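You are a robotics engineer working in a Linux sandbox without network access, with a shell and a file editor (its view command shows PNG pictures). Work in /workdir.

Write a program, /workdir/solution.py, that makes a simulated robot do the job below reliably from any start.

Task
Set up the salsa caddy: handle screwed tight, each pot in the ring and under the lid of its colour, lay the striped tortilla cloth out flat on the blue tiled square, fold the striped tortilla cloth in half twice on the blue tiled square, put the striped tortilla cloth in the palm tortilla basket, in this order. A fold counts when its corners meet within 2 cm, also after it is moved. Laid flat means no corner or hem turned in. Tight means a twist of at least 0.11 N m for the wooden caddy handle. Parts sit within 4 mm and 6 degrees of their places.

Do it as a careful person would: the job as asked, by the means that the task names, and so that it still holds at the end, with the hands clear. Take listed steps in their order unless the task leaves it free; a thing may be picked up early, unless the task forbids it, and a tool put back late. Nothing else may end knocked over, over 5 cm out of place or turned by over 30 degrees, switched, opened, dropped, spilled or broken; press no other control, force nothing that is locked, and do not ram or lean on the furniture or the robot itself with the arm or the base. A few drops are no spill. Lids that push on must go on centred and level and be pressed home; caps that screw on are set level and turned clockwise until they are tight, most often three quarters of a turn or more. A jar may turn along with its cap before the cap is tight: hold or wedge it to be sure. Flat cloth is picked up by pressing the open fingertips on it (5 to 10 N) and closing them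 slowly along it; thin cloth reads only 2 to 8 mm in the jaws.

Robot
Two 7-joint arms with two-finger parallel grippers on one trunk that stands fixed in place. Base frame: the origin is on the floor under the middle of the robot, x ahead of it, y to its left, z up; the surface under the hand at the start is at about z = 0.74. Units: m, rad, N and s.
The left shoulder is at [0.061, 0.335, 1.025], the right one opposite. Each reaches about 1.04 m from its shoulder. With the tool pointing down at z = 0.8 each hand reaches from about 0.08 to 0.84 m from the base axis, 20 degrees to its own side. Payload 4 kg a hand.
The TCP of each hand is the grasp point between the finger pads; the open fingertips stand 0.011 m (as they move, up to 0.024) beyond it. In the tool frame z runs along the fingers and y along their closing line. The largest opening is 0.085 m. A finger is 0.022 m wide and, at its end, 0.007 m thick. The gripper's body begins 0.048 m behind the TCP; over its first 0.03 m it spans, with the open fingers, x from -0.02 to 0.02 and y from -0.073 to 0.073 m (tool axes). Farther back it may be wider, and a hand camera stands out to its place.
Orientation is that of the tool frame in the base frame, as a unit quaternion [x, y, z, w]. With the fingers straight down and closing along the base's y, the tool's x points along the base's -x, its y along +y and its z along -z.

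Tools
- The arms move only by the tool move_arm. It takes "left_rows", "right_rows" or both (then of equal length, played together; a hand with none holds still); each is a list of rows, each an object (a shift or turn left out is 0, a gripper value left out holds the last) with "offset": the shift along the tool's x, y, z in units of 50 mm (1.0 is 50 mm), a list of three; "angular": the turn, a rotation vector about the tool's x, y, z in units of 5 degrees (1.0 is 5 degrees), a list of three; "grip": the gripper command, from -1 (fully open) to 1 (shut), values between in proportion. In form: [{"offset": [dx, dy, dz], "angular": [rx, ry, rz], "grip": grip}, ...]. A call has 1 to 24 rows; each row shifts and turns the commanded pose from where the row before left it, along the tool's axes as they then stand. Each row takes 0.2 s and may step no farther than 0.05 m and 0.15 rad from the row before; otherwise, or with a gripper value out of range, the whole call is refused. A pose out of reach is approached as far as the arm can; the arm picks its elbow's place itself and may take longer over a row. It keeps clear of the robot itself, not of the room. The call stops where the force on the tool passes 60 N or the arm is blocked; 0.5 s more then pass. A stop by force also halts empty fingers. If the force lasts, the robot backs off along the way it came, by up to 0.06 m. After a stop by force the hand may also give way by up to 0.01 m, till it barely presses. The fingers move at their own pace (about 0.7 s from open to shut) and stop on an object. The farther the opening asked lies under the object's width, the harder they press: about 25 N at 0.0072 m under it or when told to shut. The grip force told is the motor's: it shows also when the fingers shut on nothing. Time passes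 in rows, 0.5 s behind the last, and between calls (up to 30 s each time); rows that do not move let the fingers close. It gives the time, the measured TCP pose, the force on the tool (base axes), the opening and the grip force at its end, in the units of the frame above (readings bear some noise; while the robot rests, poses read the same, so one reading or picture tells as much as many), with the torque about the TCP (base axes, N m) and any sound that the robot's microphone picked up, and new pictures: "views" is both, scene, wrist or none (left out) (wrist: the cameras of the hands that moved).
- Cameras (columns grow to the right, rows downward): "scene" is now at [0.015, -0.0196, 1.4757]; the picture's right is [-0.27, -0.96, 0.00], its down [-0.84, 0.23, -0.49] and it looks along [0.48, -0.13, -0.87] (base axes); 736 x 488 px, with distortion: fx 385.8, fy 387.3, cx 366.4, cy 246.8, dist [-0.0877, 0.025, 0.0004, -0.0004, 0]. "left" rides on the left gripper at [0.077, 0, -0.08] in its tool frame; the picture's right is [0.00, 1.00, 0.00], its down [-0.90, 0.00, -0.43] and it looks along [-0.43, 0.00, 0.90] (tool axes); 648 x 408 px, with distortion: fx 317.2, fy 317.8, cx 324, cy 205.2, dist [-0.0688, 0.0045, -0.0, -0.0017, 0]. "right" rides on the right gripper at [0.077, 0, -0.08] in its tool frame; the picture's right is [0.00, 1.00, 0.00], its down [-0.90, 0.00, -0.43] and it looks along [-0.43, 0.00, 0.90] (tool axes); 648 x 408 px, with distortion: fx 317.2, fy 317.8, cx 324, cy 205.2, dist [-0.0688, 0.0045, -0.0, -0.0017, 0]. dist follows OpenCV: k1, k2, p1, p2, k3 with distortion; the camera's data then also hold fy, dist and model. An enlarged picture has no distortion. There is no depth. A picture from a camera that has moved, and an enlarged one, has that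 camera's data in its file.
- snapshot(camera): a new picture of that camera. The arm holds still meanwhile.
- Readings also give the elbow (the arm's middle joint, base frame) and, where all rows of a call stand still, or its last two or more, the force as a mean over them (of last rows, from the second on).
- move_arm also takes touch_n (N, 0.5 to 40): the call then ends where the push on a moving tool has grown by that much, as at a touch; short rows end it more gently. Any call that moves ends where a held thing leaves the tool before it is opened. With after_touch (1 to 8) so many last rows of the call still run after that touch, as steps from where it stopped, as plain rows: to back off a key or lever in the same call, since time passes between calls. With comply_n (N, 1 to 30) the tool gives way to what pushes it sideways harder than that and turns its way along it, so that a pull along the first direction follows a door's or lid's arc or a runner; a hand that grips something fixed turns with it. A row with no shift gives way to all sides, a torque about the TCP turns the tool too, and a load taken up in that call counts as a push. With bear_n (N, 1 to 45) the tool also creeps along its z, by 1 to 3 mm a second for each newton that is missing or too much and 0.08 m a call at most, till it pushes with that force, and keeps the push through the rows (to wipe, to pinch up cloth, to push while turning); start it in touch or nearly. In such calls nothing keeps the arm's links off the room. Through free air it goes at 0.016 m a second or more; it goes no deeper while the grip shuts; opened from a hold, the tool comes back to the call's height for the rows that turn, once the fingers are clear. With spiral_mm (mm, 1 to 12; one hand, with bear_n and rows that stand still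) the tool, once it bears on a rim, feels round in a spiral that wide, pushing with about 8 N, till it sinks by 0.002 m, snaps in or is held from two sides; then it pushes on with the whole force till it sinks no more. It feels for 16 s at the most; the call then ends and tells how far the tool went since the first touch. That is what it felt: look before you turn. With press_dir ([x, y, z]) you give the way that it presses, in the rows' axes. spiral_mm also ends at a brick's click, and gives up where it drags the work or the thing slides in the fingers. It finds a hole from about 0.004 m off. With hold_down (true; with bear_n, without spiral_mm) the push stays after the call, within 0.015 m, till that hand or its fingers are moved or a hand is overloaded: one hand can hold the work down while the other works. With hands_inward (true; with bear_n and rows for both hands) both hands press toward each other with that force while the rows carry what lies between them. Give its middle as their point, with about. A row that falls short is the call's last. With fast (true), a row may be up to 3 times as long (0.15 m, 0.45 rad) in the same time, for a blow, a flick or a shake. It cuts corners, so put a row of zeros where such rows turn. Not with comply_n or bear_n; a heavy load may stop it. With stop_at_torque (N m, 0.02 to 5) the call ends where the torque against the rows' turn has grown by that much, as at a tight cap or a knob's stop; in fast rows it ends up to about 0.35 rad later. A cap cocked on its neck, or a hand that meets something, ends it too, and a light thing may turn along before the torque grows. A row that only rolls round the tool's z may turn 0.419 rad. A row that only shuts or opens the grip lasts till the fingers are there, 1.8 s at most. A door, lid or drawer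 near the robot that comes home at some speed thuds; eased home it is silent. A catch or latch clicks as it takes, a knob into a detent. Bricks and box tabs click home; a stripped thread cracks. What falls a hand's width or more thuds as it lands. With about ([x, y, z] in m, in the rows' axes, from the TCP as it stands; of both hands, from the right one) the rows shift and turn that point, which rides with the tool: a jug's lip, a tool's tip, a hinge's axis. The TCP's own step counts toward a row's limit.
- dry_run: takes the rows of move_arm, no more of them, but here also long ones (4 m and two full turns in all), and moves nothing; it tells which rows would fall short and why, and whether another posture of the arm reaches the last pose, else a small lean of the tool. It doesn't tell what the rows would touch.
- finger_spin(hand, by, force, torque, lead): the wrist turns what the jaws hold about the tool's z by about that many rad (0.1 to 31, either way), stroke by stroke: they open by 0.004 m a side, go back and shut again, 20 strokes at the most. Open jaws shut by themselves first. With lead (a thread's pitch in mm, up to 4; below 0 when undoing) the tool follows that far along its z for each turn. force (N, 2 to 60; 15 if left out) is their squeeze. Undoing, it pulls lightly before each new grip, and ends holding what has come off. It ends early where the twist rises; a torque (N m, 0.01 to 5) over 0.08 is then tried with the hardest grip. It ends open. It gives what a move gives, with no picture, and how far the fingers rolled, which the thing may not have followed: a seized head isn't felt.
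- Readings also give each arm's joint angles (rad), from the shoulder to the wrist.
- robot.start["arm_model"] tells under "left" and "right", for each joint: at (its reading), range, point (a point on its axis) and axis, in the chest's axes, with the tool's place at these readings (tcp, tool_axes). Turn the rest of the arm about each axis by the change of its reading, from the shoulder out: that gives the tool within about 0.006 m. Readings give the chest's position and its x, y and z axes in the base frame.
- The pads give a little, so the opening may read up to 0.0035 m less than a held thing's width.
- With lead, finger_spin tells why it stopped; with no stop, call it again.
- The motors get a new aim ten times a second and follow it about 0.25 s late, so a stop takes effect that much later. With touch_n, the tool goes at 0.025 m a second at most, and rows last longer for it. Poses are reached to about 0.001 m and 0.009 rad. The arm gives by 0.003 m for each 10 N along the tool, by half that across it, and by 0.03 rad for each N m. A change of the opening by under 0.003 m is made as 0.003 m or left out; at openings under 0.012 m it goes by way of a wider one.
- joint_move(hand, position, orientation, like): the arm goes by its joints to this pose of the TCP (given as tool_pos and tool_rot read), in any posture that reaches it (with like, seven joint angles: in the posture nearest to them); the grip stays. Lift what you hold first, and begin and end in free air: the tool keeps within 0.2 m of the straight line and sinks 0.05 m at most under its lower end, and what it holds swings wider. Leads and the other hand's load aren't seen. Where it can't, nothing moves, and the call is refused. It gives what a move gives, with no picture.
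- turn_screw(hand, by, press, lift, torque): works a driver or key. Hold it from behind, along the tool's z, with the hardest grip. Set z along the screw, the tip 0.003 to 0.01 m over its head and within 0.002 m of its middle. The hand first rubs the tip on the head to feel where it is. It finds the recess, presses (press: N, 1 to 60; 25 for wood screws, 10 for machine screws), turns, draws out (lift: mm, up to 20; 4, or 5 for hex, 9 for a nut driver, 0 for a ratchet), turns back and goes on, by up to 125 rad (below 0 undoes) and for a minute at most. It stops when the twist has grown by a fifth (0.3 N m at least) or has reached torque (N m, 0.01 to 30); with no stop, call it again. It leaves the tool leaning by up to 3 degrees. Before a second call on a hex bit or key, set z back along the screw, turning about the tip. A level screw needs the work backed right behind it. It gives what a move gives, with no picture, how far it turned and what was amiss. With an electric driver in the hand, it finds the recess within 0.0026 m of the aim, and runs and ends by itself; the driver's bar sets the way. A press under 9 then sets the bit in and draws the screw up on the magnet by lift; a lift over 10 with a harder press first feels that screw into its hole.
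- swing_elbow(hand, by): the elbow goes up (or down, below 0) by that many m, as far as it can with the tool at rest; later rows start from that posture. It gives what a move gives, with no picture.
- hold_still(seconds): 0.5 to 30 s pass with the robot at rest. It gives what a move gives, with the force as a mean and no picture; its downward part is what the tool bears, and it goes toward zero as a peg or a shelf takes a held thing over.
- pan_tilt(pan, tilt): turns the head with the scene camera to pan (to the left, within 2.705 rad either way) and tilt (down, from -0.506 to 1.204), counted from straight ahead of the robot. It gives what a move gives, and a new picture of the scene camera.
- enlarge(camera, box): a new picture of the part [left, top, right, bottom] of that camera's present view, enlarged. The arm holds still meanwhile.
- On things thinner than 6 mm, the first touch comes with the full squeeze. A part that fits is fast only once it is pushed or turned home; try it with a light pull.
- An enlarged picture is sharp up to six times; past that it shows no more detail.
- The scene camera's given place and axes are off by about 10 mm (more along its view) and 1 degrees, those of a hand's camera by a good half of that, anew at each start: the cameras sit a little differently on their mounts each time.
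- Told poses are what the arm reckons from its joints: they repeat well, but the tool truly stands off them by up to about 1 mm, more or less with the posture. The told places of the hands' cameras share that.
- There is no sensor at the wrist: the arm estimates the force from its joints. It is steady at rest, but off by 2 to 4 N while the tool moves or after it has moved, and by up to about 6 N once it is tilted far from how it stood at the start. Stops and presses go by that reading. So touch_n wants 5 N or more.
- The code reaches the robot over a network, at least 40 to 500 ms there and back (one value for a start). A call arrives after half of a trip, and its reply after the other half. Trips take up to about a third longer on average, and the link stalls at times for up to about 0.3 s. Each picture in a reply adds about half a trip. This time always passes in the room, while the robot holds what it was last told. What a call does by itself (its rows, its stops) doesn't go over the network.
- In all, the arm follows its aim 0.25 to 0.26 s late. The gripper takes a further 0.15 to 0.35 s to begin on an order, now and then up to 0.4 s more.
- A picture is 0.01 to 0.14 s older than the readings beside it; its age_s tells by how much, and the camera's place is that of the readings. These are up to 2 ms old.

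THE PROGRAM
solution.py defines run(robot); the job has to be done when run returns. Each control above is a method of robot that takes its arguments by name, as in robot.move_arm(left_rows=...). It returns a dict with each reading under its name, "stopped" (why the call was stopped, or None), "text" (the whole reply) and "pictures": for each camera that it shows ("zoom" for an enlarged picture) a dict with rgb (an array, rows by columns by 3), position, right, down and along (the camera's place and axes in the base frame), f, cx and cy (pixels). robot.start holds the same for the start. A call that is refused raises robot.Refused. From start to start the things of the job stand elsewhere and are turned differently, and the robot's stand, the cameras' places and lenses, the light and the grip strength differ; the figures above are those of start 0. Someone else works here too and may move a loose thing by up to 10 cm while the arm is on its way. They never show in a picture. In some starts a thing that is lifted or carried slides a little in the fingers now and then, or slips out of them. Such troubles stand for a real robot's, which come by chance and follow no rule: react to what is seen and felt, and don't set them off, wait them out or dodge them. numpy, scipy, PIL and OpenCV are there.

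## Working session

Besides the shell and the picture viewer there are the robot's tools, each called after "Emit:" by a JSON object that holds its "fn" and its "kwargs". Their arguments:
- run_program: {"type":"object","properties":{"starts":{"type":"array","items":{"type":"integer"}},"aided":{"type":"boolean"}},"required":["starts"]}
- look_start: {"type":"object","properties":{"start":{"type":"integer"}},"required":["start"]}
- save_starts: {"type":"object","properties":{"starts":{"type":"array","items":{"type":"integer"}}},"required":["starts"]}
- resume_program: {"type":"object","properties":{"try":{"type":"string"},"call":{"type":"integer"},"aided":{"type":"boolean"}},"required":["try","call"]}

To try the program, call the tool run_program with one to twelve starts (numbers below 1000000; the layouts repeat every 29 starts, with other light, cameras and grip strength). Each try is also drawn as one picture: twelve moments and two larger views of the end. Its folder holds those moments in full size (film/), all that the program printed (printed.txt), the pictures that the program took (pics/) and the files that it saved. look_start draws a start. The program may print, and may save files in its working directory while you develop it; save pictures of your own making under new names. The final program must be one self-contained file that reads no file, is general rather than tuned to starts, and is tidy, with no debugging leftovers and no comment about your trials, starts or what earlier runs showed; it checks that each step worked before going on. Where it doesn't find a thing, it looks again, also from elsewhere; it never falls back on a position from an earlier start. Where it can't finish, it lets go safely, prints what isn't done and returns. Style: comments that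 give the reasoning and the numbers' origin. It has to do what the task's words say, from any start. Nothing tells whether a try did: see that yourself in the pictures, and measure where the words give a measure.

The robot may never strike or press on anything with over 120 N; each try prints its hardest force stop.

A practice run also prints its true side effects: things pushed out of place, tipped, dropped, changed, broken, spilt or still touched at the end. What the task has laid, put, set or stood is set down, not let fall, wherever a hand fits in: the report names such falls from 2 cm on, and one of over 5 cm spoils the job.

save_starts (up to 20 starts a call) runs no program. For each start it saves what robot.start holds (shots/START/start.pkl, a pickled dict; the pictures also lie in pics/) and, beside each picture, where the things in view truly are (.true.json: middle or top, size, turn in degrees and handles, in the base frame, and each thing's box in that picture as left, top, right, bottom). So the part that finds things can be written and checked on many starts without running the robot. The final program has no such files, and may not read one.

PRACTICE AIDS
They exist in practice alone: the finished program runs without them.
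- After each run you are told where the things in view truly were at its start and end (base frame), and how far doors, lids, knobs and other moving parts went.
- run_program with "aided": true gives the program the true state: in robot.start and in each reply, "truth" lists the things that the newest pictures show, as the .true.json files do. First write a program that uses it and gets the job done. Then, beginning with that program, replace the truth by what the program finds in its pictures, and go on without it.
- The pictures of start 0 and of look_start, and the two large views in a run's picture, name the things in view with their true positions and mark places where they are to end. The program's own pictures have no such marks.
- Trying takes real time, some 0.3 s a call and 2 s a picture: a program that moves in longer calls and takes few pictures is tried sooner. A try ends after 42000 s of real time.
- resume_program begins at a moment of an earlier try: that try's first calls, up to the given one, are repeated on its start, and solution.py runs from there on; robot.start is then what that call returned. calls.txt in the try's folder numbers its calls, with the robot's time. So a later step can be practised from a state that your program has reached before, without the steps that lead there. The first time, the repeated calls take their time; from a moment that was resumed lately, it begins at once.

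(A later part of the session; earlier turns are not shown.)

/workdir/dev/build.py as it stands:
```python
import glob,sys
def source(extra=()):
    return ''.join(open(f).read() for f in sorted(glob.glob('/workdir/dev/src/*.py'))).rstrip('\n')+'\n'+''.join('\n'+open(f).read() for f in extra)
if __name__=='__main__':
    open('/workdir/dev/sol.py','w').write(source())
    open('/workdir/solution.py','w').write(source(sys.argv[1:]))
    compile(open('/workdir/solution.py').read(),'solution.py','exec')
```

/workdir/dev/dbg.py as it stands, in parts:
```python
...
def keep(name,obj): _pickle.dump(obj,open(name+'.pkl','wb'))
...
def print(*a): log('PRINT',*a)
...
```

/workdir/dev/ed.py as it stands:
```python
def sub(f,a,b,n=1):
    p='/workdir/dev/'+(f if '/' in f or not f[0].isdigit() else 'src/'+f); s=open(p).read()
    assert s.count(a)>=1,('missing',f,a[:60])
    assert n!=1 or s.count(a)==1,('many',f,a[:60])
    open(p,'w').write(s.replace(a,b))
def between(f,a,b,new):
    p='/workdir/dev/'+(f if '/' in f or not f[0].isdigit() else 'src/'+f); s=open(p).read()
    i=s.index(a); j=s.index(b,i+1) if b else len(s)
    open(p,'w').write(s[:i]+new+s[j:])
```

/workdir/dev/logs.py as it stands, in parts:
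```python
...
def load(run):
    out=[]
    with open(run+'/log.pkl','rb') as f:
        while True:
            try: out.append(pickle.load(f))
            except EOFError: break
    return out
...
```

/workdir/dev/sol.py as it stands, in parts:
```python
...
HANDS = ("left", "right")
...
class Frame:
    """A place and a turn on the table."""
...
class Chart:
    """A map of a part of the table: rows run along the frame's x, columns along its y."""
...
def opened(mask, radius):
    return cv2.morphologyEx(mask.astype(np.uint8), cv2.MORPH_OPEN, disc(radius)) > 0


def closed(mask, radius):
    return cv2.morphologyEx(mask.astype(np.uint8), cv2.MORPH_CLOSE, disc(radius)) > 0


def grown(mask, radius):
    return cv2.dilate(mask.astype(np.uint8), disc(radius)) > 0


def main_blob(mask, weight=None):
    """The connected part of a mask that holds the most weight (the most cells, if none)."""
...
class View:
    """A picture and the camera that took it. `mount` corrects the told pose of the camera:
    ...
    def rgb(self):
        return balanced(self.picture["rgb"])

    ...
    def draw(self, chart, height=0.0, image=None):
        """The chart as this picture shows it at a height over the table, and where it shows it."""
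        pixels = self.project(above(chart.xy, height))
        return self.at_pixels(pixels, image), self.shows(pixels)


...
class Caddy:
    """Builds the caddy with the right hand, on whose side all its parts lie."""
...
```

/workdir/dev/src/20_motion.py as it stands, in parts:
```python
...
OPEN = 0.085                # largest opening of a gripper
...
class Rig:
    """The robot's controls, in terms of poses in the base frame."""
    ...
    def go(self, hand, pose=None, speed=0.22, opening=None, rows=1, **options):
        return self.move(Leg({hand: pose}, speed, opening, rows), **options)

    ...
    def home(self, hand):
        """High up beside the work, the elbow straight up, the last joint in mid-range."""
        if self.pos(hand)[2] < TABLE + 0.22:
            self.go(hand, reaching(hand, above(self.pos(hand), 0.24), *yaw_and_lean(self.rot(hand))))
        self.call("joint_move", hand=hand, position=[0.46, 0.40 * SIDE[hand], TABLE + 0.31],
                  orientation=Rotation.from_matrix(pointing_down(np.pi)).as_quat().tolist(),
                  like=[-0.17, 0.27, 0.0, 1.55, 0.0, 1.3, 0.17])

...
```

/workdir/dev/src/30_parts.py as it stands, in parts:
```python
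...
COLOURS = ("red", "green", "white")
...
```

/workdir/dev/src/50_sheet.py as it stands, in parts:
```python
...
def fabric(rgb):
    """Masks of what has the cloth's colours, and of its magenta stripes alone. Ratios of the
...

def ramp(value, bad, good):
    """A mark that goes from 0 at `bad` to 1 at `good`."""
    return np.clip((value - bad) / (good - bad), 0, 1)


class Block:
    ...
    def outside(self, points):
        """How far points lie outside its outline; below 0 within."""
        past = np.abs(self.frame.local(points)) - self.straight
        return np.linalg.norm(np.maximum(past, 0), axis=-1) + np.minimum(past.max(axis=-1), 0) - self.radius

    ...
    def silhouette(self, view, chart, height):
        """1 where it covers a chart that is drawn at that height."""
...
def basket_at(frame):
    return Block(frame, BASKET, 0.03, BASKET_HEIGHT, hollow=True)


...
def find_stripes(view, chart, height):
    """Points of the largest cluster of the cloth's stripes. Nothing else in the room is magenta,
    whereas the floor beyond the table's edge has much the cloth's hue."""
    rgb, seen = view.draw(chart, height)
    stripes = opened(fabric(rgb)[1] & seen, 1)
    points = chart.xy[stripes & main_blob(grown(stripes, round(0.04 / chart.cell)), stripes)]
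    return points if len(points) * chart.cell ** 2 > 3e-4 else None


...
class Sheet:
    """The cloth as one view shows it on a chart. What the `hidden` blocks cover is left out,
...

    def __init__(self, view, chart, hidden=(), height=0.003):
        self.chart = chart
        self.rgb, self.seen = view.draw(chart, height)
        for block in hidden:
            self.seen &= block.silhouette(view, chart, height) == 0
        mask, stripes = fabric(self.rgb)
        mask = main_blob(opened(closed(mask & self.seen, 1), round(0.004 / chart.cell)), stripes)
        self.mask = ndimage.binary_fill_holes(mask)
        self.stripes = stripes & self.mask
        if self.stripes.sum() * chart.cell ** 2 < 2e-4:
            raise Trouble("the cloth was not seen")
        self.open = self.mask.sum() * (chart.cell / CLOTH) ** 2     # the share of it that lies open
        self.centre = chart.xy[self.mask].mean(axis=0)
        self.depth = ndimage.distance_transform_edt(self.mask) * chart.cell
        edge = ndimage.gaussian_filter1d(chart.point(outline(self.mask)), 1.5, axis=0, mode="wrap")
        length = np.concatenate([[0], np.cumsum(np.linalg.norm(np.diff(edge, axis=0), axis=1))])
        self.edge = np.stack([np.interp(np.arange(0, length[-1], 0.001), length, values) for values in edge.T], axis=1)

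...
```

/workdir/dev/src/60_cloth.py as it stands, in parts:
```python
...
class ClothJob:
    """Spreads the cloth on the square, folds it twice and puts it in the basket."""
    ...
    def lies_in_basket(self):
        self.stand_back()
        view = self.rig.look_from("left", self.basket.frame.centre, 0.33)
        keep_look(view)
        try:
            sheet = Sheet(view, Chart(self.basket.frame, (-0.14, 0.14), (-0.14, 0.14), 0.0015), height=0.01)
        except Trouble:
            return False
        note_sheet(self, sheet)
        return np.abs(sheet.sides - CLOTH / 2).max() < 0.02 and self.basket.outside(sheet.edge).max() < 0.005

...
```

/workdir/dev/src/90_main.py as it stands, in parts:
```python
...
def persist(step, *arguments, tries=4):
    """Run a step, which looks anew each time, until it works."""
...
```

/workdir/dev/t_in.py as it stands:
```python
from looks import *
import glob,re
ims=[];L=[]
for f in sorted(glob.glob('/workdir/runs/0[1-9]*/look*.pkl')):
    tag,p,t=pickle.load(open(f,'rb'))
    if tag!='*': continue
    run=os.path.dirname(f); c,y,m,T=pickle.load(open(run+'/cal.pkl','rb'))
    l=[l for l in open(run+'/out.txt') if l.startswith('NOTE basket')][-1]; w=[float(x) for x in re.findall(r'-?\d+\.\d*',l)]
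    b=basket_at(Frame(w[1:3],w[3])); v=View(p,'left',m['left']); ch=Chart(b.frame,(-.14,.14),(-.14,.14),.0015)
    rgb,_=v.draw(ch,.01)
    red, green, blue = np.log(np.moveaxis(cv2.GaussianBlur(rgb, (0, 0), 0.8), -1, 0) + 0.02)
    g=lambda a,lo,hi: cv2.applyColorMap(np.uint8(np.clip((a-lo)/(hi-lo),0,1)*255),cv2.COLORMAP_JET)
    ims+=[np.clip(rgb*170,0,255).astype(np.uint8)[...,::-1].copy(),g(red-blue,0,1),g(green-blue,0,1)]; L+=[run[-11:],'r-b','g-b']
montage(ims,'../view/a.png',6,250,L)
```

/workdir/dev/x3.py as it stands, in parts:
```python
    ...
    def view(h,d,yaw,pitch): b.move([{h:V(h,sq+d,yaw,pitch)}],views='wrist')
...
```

View /workdir/view/a.png

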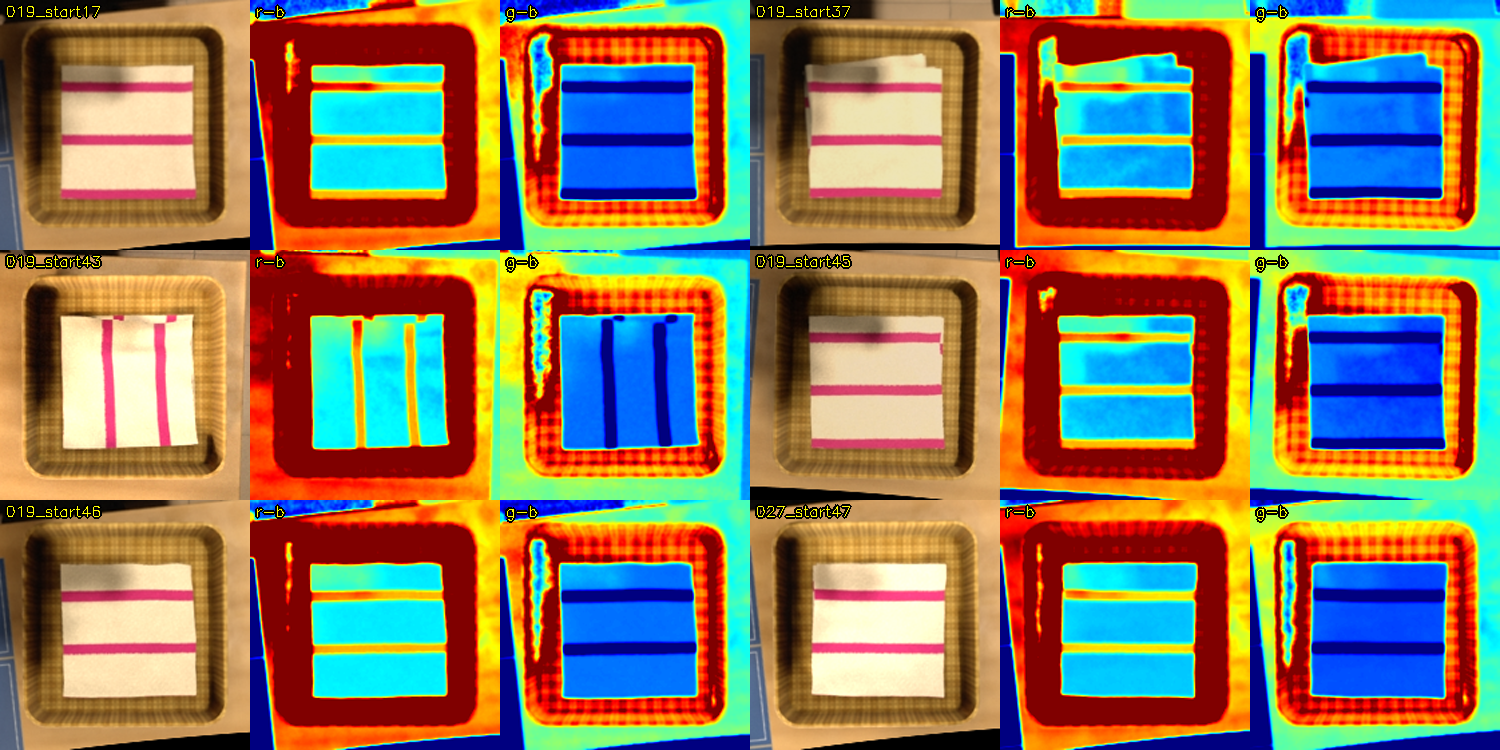

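```bash
cd /workdir/dev && python3 - <<'E'
from ed import *
sub('50_sheet.py','''def ramp(value''','''def fabric_on_weave(rgb):
    """The same in the basket, which tints the cloth; its weave has only a third as much blue as red."""
    mask, stripes = fabric(rgb)
    return grown(stripes, 1) | (rgb[..., 2] > 0.5 * rgb[..., 0] + 0.02), stripes


def ramp(value''')
sub('50_sheet.py','    mask, stripes = fabric(rgb)\n    return grown','    stripes = fabric(rgb)[1]\n    return grown')
sub('50_sheet.py','height=0.003):','height=0.003, masks=fabric):')
sub('50_sheet.py','''        self.rgb, self.seen = view.draw(chart, height)
        for block in hidden:
            self.seen &= block.silhouette(view, chart, height) == 0
        mask, stripes = fabric(self.rgb)
        mask = main_blob(opened(closed(mask & self.seen, 1)''','''        rgb, seen = view.draw(chart, height)
        for block in hidden:
            seen &= block.silhouette(view, chart, height) == 0
        mask, stripes = masks(rgb)
        mask = main_blob(opened(closed(mask & seen, 1)''')
sub('60_cloth.py','0.0015), height=0.01)','0.0015), (), 0.01, fabric_on_weave)')
E
cat >> src/90_main.py <<'E'


def run(robot):
    rig = Rig(robot)
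    undone = ["handle", *(f"{colour} {kind}" for kind in ("pot", "lid") for colour in COLOURS), "cloth"]
    try:
        square = persist(find_workplace, rig)
        caddy = Caddy(rig, square)
        persist(caddy.mount_handle)
        undone.remove("handle")
        for kind, colour in itertools.product(("pot", "lid"), COLOURS):
            persist(caddy.place, kind, colour)
            undone.remove(f"{colour} {kind}")
        rig.home(caddy.hand)
        persist(ClothJob(rig, square, caddy.layout.stud).do)
        undone.remove("cloth")
    except Trouble:
        print("Not done:", ", ".join(undone))
    for hand in HANDS:
        rig.go(hand, opening=OPEN)
        rig.home(hand)
E
cat > full.py <<'E'
_run=run; _fw=find_workplace
def find_workplace(rig):
    sq=_fw(rig); keep('cal',(sq.centre,sq.yaw,rig.mounts,TRUTH)); return sq
_cj=ClothJob.__init__
def _dcj(self,*a):
    log('NOTE act CADDY@%d'%self_clock(a[0]))
    for n in ['stone caddy base',*NAME.values()]:
        if n in TRUTH: log('CEND',n,TRUTH[n]['centre'],TRUTH[n]['tilt'],TRUTH[n]['foot_top_z'])
    _cj(self,*a)
def self_clock(rig): return rig.state['clock']
ClothJob.__init__=_dcj
class Enough(Exception): pass
_lk=ClothJob.look; LIMIT=22
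def _dlk(self):
    if _k[0]>=LIMIT: raise Enough()
    return _lk(self)
ClothJob.look=_dlk; ROUNDS=30
def run(robot):
    try: _run(robot); log('NOTE DONE')
    except Exception: log(_tb.format_exc())
    if TRUTH: o=own(); log('NOTE act END %.0f'%(1e3*np.linalg.norm(o[:,None]-o,axis=2).max()))
E
cat >> t_in.py <<'E'
for f in sorted(glob.glob('/workdir/runs/0[1-9]*/look*.pkl')):
    tag,p,t=pickle.load(open(f,'rb'))
    if tag!='*': continue
    run=os.path.dirname(f); c,y,m,T=pickle.load(open(run+'/cal.pkl','rb'))
    l=[l for l in open(run+'/out.txt') if l.startswith('NOTE basket')][-1]; w=[float(x) for x in re.findall(r'-?\d+\.\d*',l)]
    b=basket_at(Frame(w[1:3],w[3])); v=View(p,'left',m['left']); ch=Chart(b.frame,(-.14,.14),(-.14,.14),.0015)
    s=Sheet(v,ch,(),.01,fabric_on_weave); print(run[-11:],s.open,(s.sides*1e3).round(),(s.blunt*1e3).round(),b.outside(s.edge).max())
E
python3 build.py; python3 t_in.py; cat src/30_parts.py
```

```text
019_start17 0.25513358230393574 [149. 145. 148. 149.] [2. 2. 3. 2.] -0.02196301297581639
019_start37 0.2653203102556737 [164. 152. 144. 148.] [ 4. 19.  1.  3.] -0.024500000000000036
019_start43 0.25159149669635167 [144. 145. 148. 149.] [2. 2. 3. 3.] -0.022999999999999965
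019_start45 0.2547974719908073 [148. 147. 147. 147.] [2. 1. 2. 4.] -0.02299999999999991
019_start46 0.2538408503303649 [146. 146. 149. 148.] [3. 4. 2. 3.] -0.02449999999999994
027_start47 0.25534041941970703 [149. 147. 148. 147.] [1. 3. 4. 4.] -0.024657997468670007
# ---------------------------------------------------------------- seeing the caddy's parts

COLOURS = ("red", "green", "white")
RIM = 0.029                 # pots, lids and rings all have a rim of this radius, to 1 mm
# The circles (radius, height over the foot) that outline each part, measured in pictures. Of pots
# and rings only the top edge counts: their glazed walls mirror the table and have no clear outline.
PROFILE = {"pot": [(0.0286, 0.042)],
           "lid": [(0.0293, 0.008), (0.0293, 0.006), (0.007, 0.03)],
           "ring": [(0.0297, 0.012)],
           "handle": [(0.014, 0.0), (0.014, 0.112), (0.011, 0.12), (0.005, 0.124)]}
PLATE = 0.018               # thickness of the stone base
SEAT = {"ring": PLATE, "pot": PLATE, "lid": PLATE + 0.036}      # each foot's height; a lid's plug is 6 mm deep
BASE_RADIUS = 0.098
RING_CIRCLE = 0.0643        # from the stud to the middle of each ring
BOARD = 0.008               # thickness of the prep board
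UPRIGHT = (0.01, 0.01, 30, 1, 1)        # trust in a guess whose height and tilt are known


def tint(rgb, colour):
    """How strongly each pixel has a part's colour: 0.25 to 0.8 on the part, 0 on the table."""
    red, green, blue = np.moveaxis(rgb, -1, 0)
    if colour == "red":
        strength = red - np.maximum(green, blue) - np.abs(green - blue)
    elif colour == "green":
        strength = 2 * (green - np.maximum(0.85 * red, 1.2 * blue))
    elif colour == "white":
        strength = rgb.min(axis=-1) - 0.7 * np.ptp(rgb, axis=-1) - 0.15
    else:       # brown: redder than the table, however dark, but yellower or darker than the red glaze
        redder = np.clip((0.75 * red - green) / (red + 0.1) * 6, 0, 0.7)
        strength = redder * np.clip((0.25 - tint(rgb, "red")) * 8, 0, 1) * (blue < green + 0.25 * (red - green))
    return np.maximum(strength, 0)


class Part:
    """A turned part: the middle of its foot and its axis. `support` is the share of its outline
    that the pictures bore out."""

    def __init__(self, kind, colour, foot, axis=UP, support=0.0):
        self.kind, self.colour, self.support = kind, colour, support
        self.foot, self.axis = np.array(foot, float), np.array(axis, float)

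    def __str__(self):
        return f"{self.colour} {self.kind}"

    @property
    def tilt(self):
        return np.linalg.norm(swing(UP, self.axis))

    def at(self, height):
        return self.foot + height * self.axis

    def points(self):
        circle = OUTWARD @ turned(swing(UP, self.axis))[:, :2].T
        return np.concatenate([self.at(height) + radius * circle for radius, height in PROFILE[self.kind]])

    def layer(self, view):
        """A picture in which this part is bright against what lies round it."""
        layer = tint(view.rgb, self.colour)
        if self.kind == "pot" and self.colour != "white":
            # Red salsa may reach the brim of either pot, and highlights on the brim have no colour.
            layer = np.maximum(layer, tint(view.rgb, "red")) + view.rgb[..., COLOURS.index(self.colour)] / 2
        return layer


OUTWARD = toward(np.arange(60) * 2 * np.pi / 60).T


def edges_near(view, layer, points, reach):
    """For each outward direction in the picture: which of the points lies farthest that way,
    the pixel within `reach` of it where the layer falls most steeply, and that pixel's weight
    (NaN where it can't be seen)."""
    pixels = view.project(points)
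    farthest = np.argmax(pixels @ OUTWARD.T, axis=0)
    steps = np.arange(-reach - 1.5, reach + 1.6, 0.25)
    probes = pixels[farthest, None] + steps[:, None] * OUTWARD[:, None]
    fall = -ndimage.gaussian_filter1d(view.at_pixels(probes, layer), 3.5, axis=1, order=1, mode="nearest")
    best = (np.arange(len(OUTWARD)), np.argmax(fall * np.exp(-0.5 * (steps / reach) ** 4), axis=1))
    weight = np.where(view.shows(probes).all(axis=1), np.clip(fall[best] / 0.015, 0, 1), np.nan)
    return farthest, probes[best], weight


def fit_part(views, guess, reaches=(0.007, 0.004, 0.003, 0.002), trust=(0.01, 0.01, 0.01, 0.002, 0.002)):
    """Fit a part's place and tilt to its outline in the views, searching ever closer. `trust`
    weighs the guess's x, y, z and two tilts against one point of the outline."""
    views = [view for view in views if view.shows(view.project(guess.points())).mean() > 0.4]
    if not views:
        return Part(guess.kind, guess.colour, guess.foot, guess.axis)
    layers = [guess.layer(view) for view in views]
    scales = [np.linalg.norm(guess.foot - view.pos) / view.focal[0] for view in views]      # m a pixel

    def part_of(x):
        return Part(guess.kind, guess.colour, x[:3], unit([x[3], x[4], 1]))

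    def misfit(x):
        points = part_of(x).points()
        return np.concatenate([np.sum((view.project(points[farthest]) - found) * OUTWARD, axis=1) * scale
                               for view, scale, (farthest, found, _) in zip(views, scales, edges)])

    def robust_misfit(x):
        capped = np.tanh(misfit(x) * 3 / reach) * reach / 3
        return np.concatenate([np.nan_to_num(weight) * capped, (x - start) * trust])

    start = x = np.concatenate([guess.foot, guess.axis[:2] / guess.axis[2]])
    for reach in reaches:
        edges = [edges_near(view, layer, part_of(x).points(), reach / scale)
                 for view, layer, scale in zip(views, layers, scales)]
        weight = np.concatenate([edge[2] for edge in edges])
        x = least_squares(robust_misfit, x, x_scale=[1, 1, 1, 30, 30], ftol=1e-3, method="lm").x
    part = part_of(x)
    part.support = np.nansum(weight * (np.abs(misfit(x)) < 0.001)) / max(np.isfinite(weight).sum(), 40)
    return part


def sweep(views, chart, colour, heights):
    """For each height, the mean over the views of a colour's strength on the chart."""
    layers = [tint(view.rgb, colour) for view in views]
    for height in heights:
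        drawn = [view.draw(chart, height, layer) for view, layer in zip(views, layers)]
        count = sum(seen.astype(np.float32) for _, seen in drawn)
        yield sum(layer * seen for layer, seen in drawn) / np.maximum(count, 1.5)


def find_rims(views, chart, colour):
    """Centres of the rims of one colour on a chart, the clearest first. A rim stands still from
    view to view, and so stays sharp in their mean, only in the plane of its own height."""
    reach = int(RIM / chart.cell) + 4
    radius = np.hypot(*np.mgrid[-reach:reach + 1, -reach:reach + 1]) * chart.cell
    inner, outer = np.abs(radius - RIM + 0.002) < 0.002, np.abs(radius - RIM - 0.0035) < 0.0025
    kernel = np.float32(inner / inner.sum() - outer / outer.sum())
    heights = np.arange(0.008, 0.07, 0.008)
    scores = [cv2.filter2D(np.minimum(mean, 0.6), -1, kernel) for mean in sweep(views, chart, colour, heights)]
    level, score = np.argmax(scores, axis=0), np.max(scores, axis=0)
    rims = []
    while len(rims) < 4 and score.max() > 0.1:      # true rims score 0.14 to 0.55
        peak = np.unravel_index(np.argmax(score), score.shape)
        rims.append(above(chart.xy[peak], heights[level[peak]]))
        score[np.linalg.norm(chart.xy - chart.xy[peak], axis=-1) < 1.7 * RIM] = 0
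    return rims


def fit_leaning(views, kind, colour, rim):
    """The pot or lid that has this rim. It may lean on the board's edge, so leaning guesses are
    tried too unless the level one fits well."""
    best = None
    for lean in [(0, 0), *0.3 * OUTWARD[::10]]:
        axis = unit([*lean, 1])
        part = fit_part(views, Part(kind, colour, rim - PROFILE[kind][0][1] * axis, axis))
        best = part if best is None or part.support > best.support else best
        if best.support > 0.8:
            break
    return best


def find_handle(views, chart):
    """The upright handle: the one place that is brown at every height, from every side."""
    score = np.mean(list(sweep(views, chart, "brown", (0.03, 0.06, 0.09, 0.12))), axis=0)
    score = cv2.GaussianBlur(score, (0, 0), 0.004 / chart.cell)
    return fit_part(views, Part("handle", "brown", above(chart.xy[np.unravel_index(np.argmax(score), score.shape)], BOARD)),
                    (0.012, 0.007, 0.004, 0.003, 0.002), (0.01, 0.01, 0.01, 1, 1))


def seated(part):
    """Whether a ring, pot or lid on the base is level and at its height, to the task's 4 mm and
    6 degrees. Ring and pot then centre what is in them."""
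    return abs(part.foot[2] - TABLE - SEAT[part.kind]) < 0.004 and part.tilt < np.radians(6)


class Layout:
    """Where the caddy's parts are, from a set of views. By colour, `tops` holds the topmost part at
    each ring and `rings` the middle of its floor; `loose` holds the other parts by (kind, colour).
    A lid on a pot has nearly the pot's outline, so `lidded` tells on which one was set."""

    def __init__(self, views, chart, lidded):
        rims = {colour: find_rims(views, chart, colour) for colour in COLOURS}
        # The base is where three rims, one of each colour, lie evenly round a middle.
        three = min(itertools.product(*rims.values()), key=unevenness, default=None)
        if three is None or unevenness(three) > 0.015:
            raise Trouble("the base's three rings were not seen")
        self.tops, self.loose = {}, {}
        for colour, on_base in zip(COLOURS, three):
            for rim in rims[colour]:
                if rim is not on_base:
                    part = fit_leaning(views, "pot" if rim[2] > TABLE + 0.03 else "lid", colour, rim)
                    # Salsa up to the brim of another pot looks like a red rim too.
                    filling = colour == "red" and any(dist(rim, other) < 0.01 for other in rims["green"] + rims["white"])
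                    if part.support > 0.45 and not (filling and part.support < 0.8):
                        self.loose.setdefault((part.kind, colour), part)
            kind = "ring" if on_base[2] < TABLE + 0.045 else "pot"      # their rims: 0.03 and 0.06 m high
            if kind == "pot" and colour in lidded and ("lid", colour) not in self.loose:
                kind = "lid"
            for later in list(SEAT)[list(SEAT).index(kind) + 1:]:
                if (later, colour) not in self.loose:
                    raise Trouble(f"the {colour} {later} was not seen")
            self.tops[colour] = (fit_part(views, Part(kind, colour, above(on_base, PLATE)), trust=UPRIGHT)
                                 if kind == "ring" else fit_leaning(views, kind, colour, on_base))
        self.handle = find_handle(views, chart)
        if self.handle.support < 0.4:
            raise Trouble("the handle was not seen standing")
        self.rings = {colour: above(top.at(PROFILE[top.kind][0][1]), PLATE) for colour, top in self.tops.items()}
        self.stud = np.mean(list(self.rings.values()), axis=0)
        self.handle_on = dist(self.handle.foot, self.stud) < 0.008
        # A ring hidden under a part that sits askew lies a third of a turn from a well seen one.
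        anchor = heading(max(self.tops.values(), key=seated).foot - self.handle.foot)
        thirds = above(self.handle.foot[:2] + RING_CIRCLE * toward(anchor + np.arange(3) * 2 * np.pi / 3).T, PLATE)
        for colour, top in self.tops.items():
            if not seated(top) and top.support > 0.65:
                self.loose[top.kind, colour] = top
                self.rings[colour] = min(thirds, key=lambda third: dist(third, top.foot))

    def obstacles(self, but):
        """(place, radius, height of the top) of the base and all pots and lids but one."""
        things = [(self.stud, BASE_RADIUS, PLATE + 0.014)]
        for part in [*self.tops.values(), *self.loose.values()]:
            if part is not but:
                top = part.points()[:, 2].max() - TABLE
                things.append((part.at(0.03), RIM if top > 0.04 else RIM / 2, top))    # a low lid: its knob
        return things


def unevenness(three):
    """How far three points are from lying as the base's rings do."""
    return max(abs(dist(a, b) - np.sqrt(3) * RING_CIRCLE) for a, b in itertools.combinations(three, 2))
```

```bash
cd /workdir/dev && python3 build.py dbg.py full.py && python3 -c "
import runpy; runpy.run_path('/workdir/solution.py')"
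```

```text
(no output)
```

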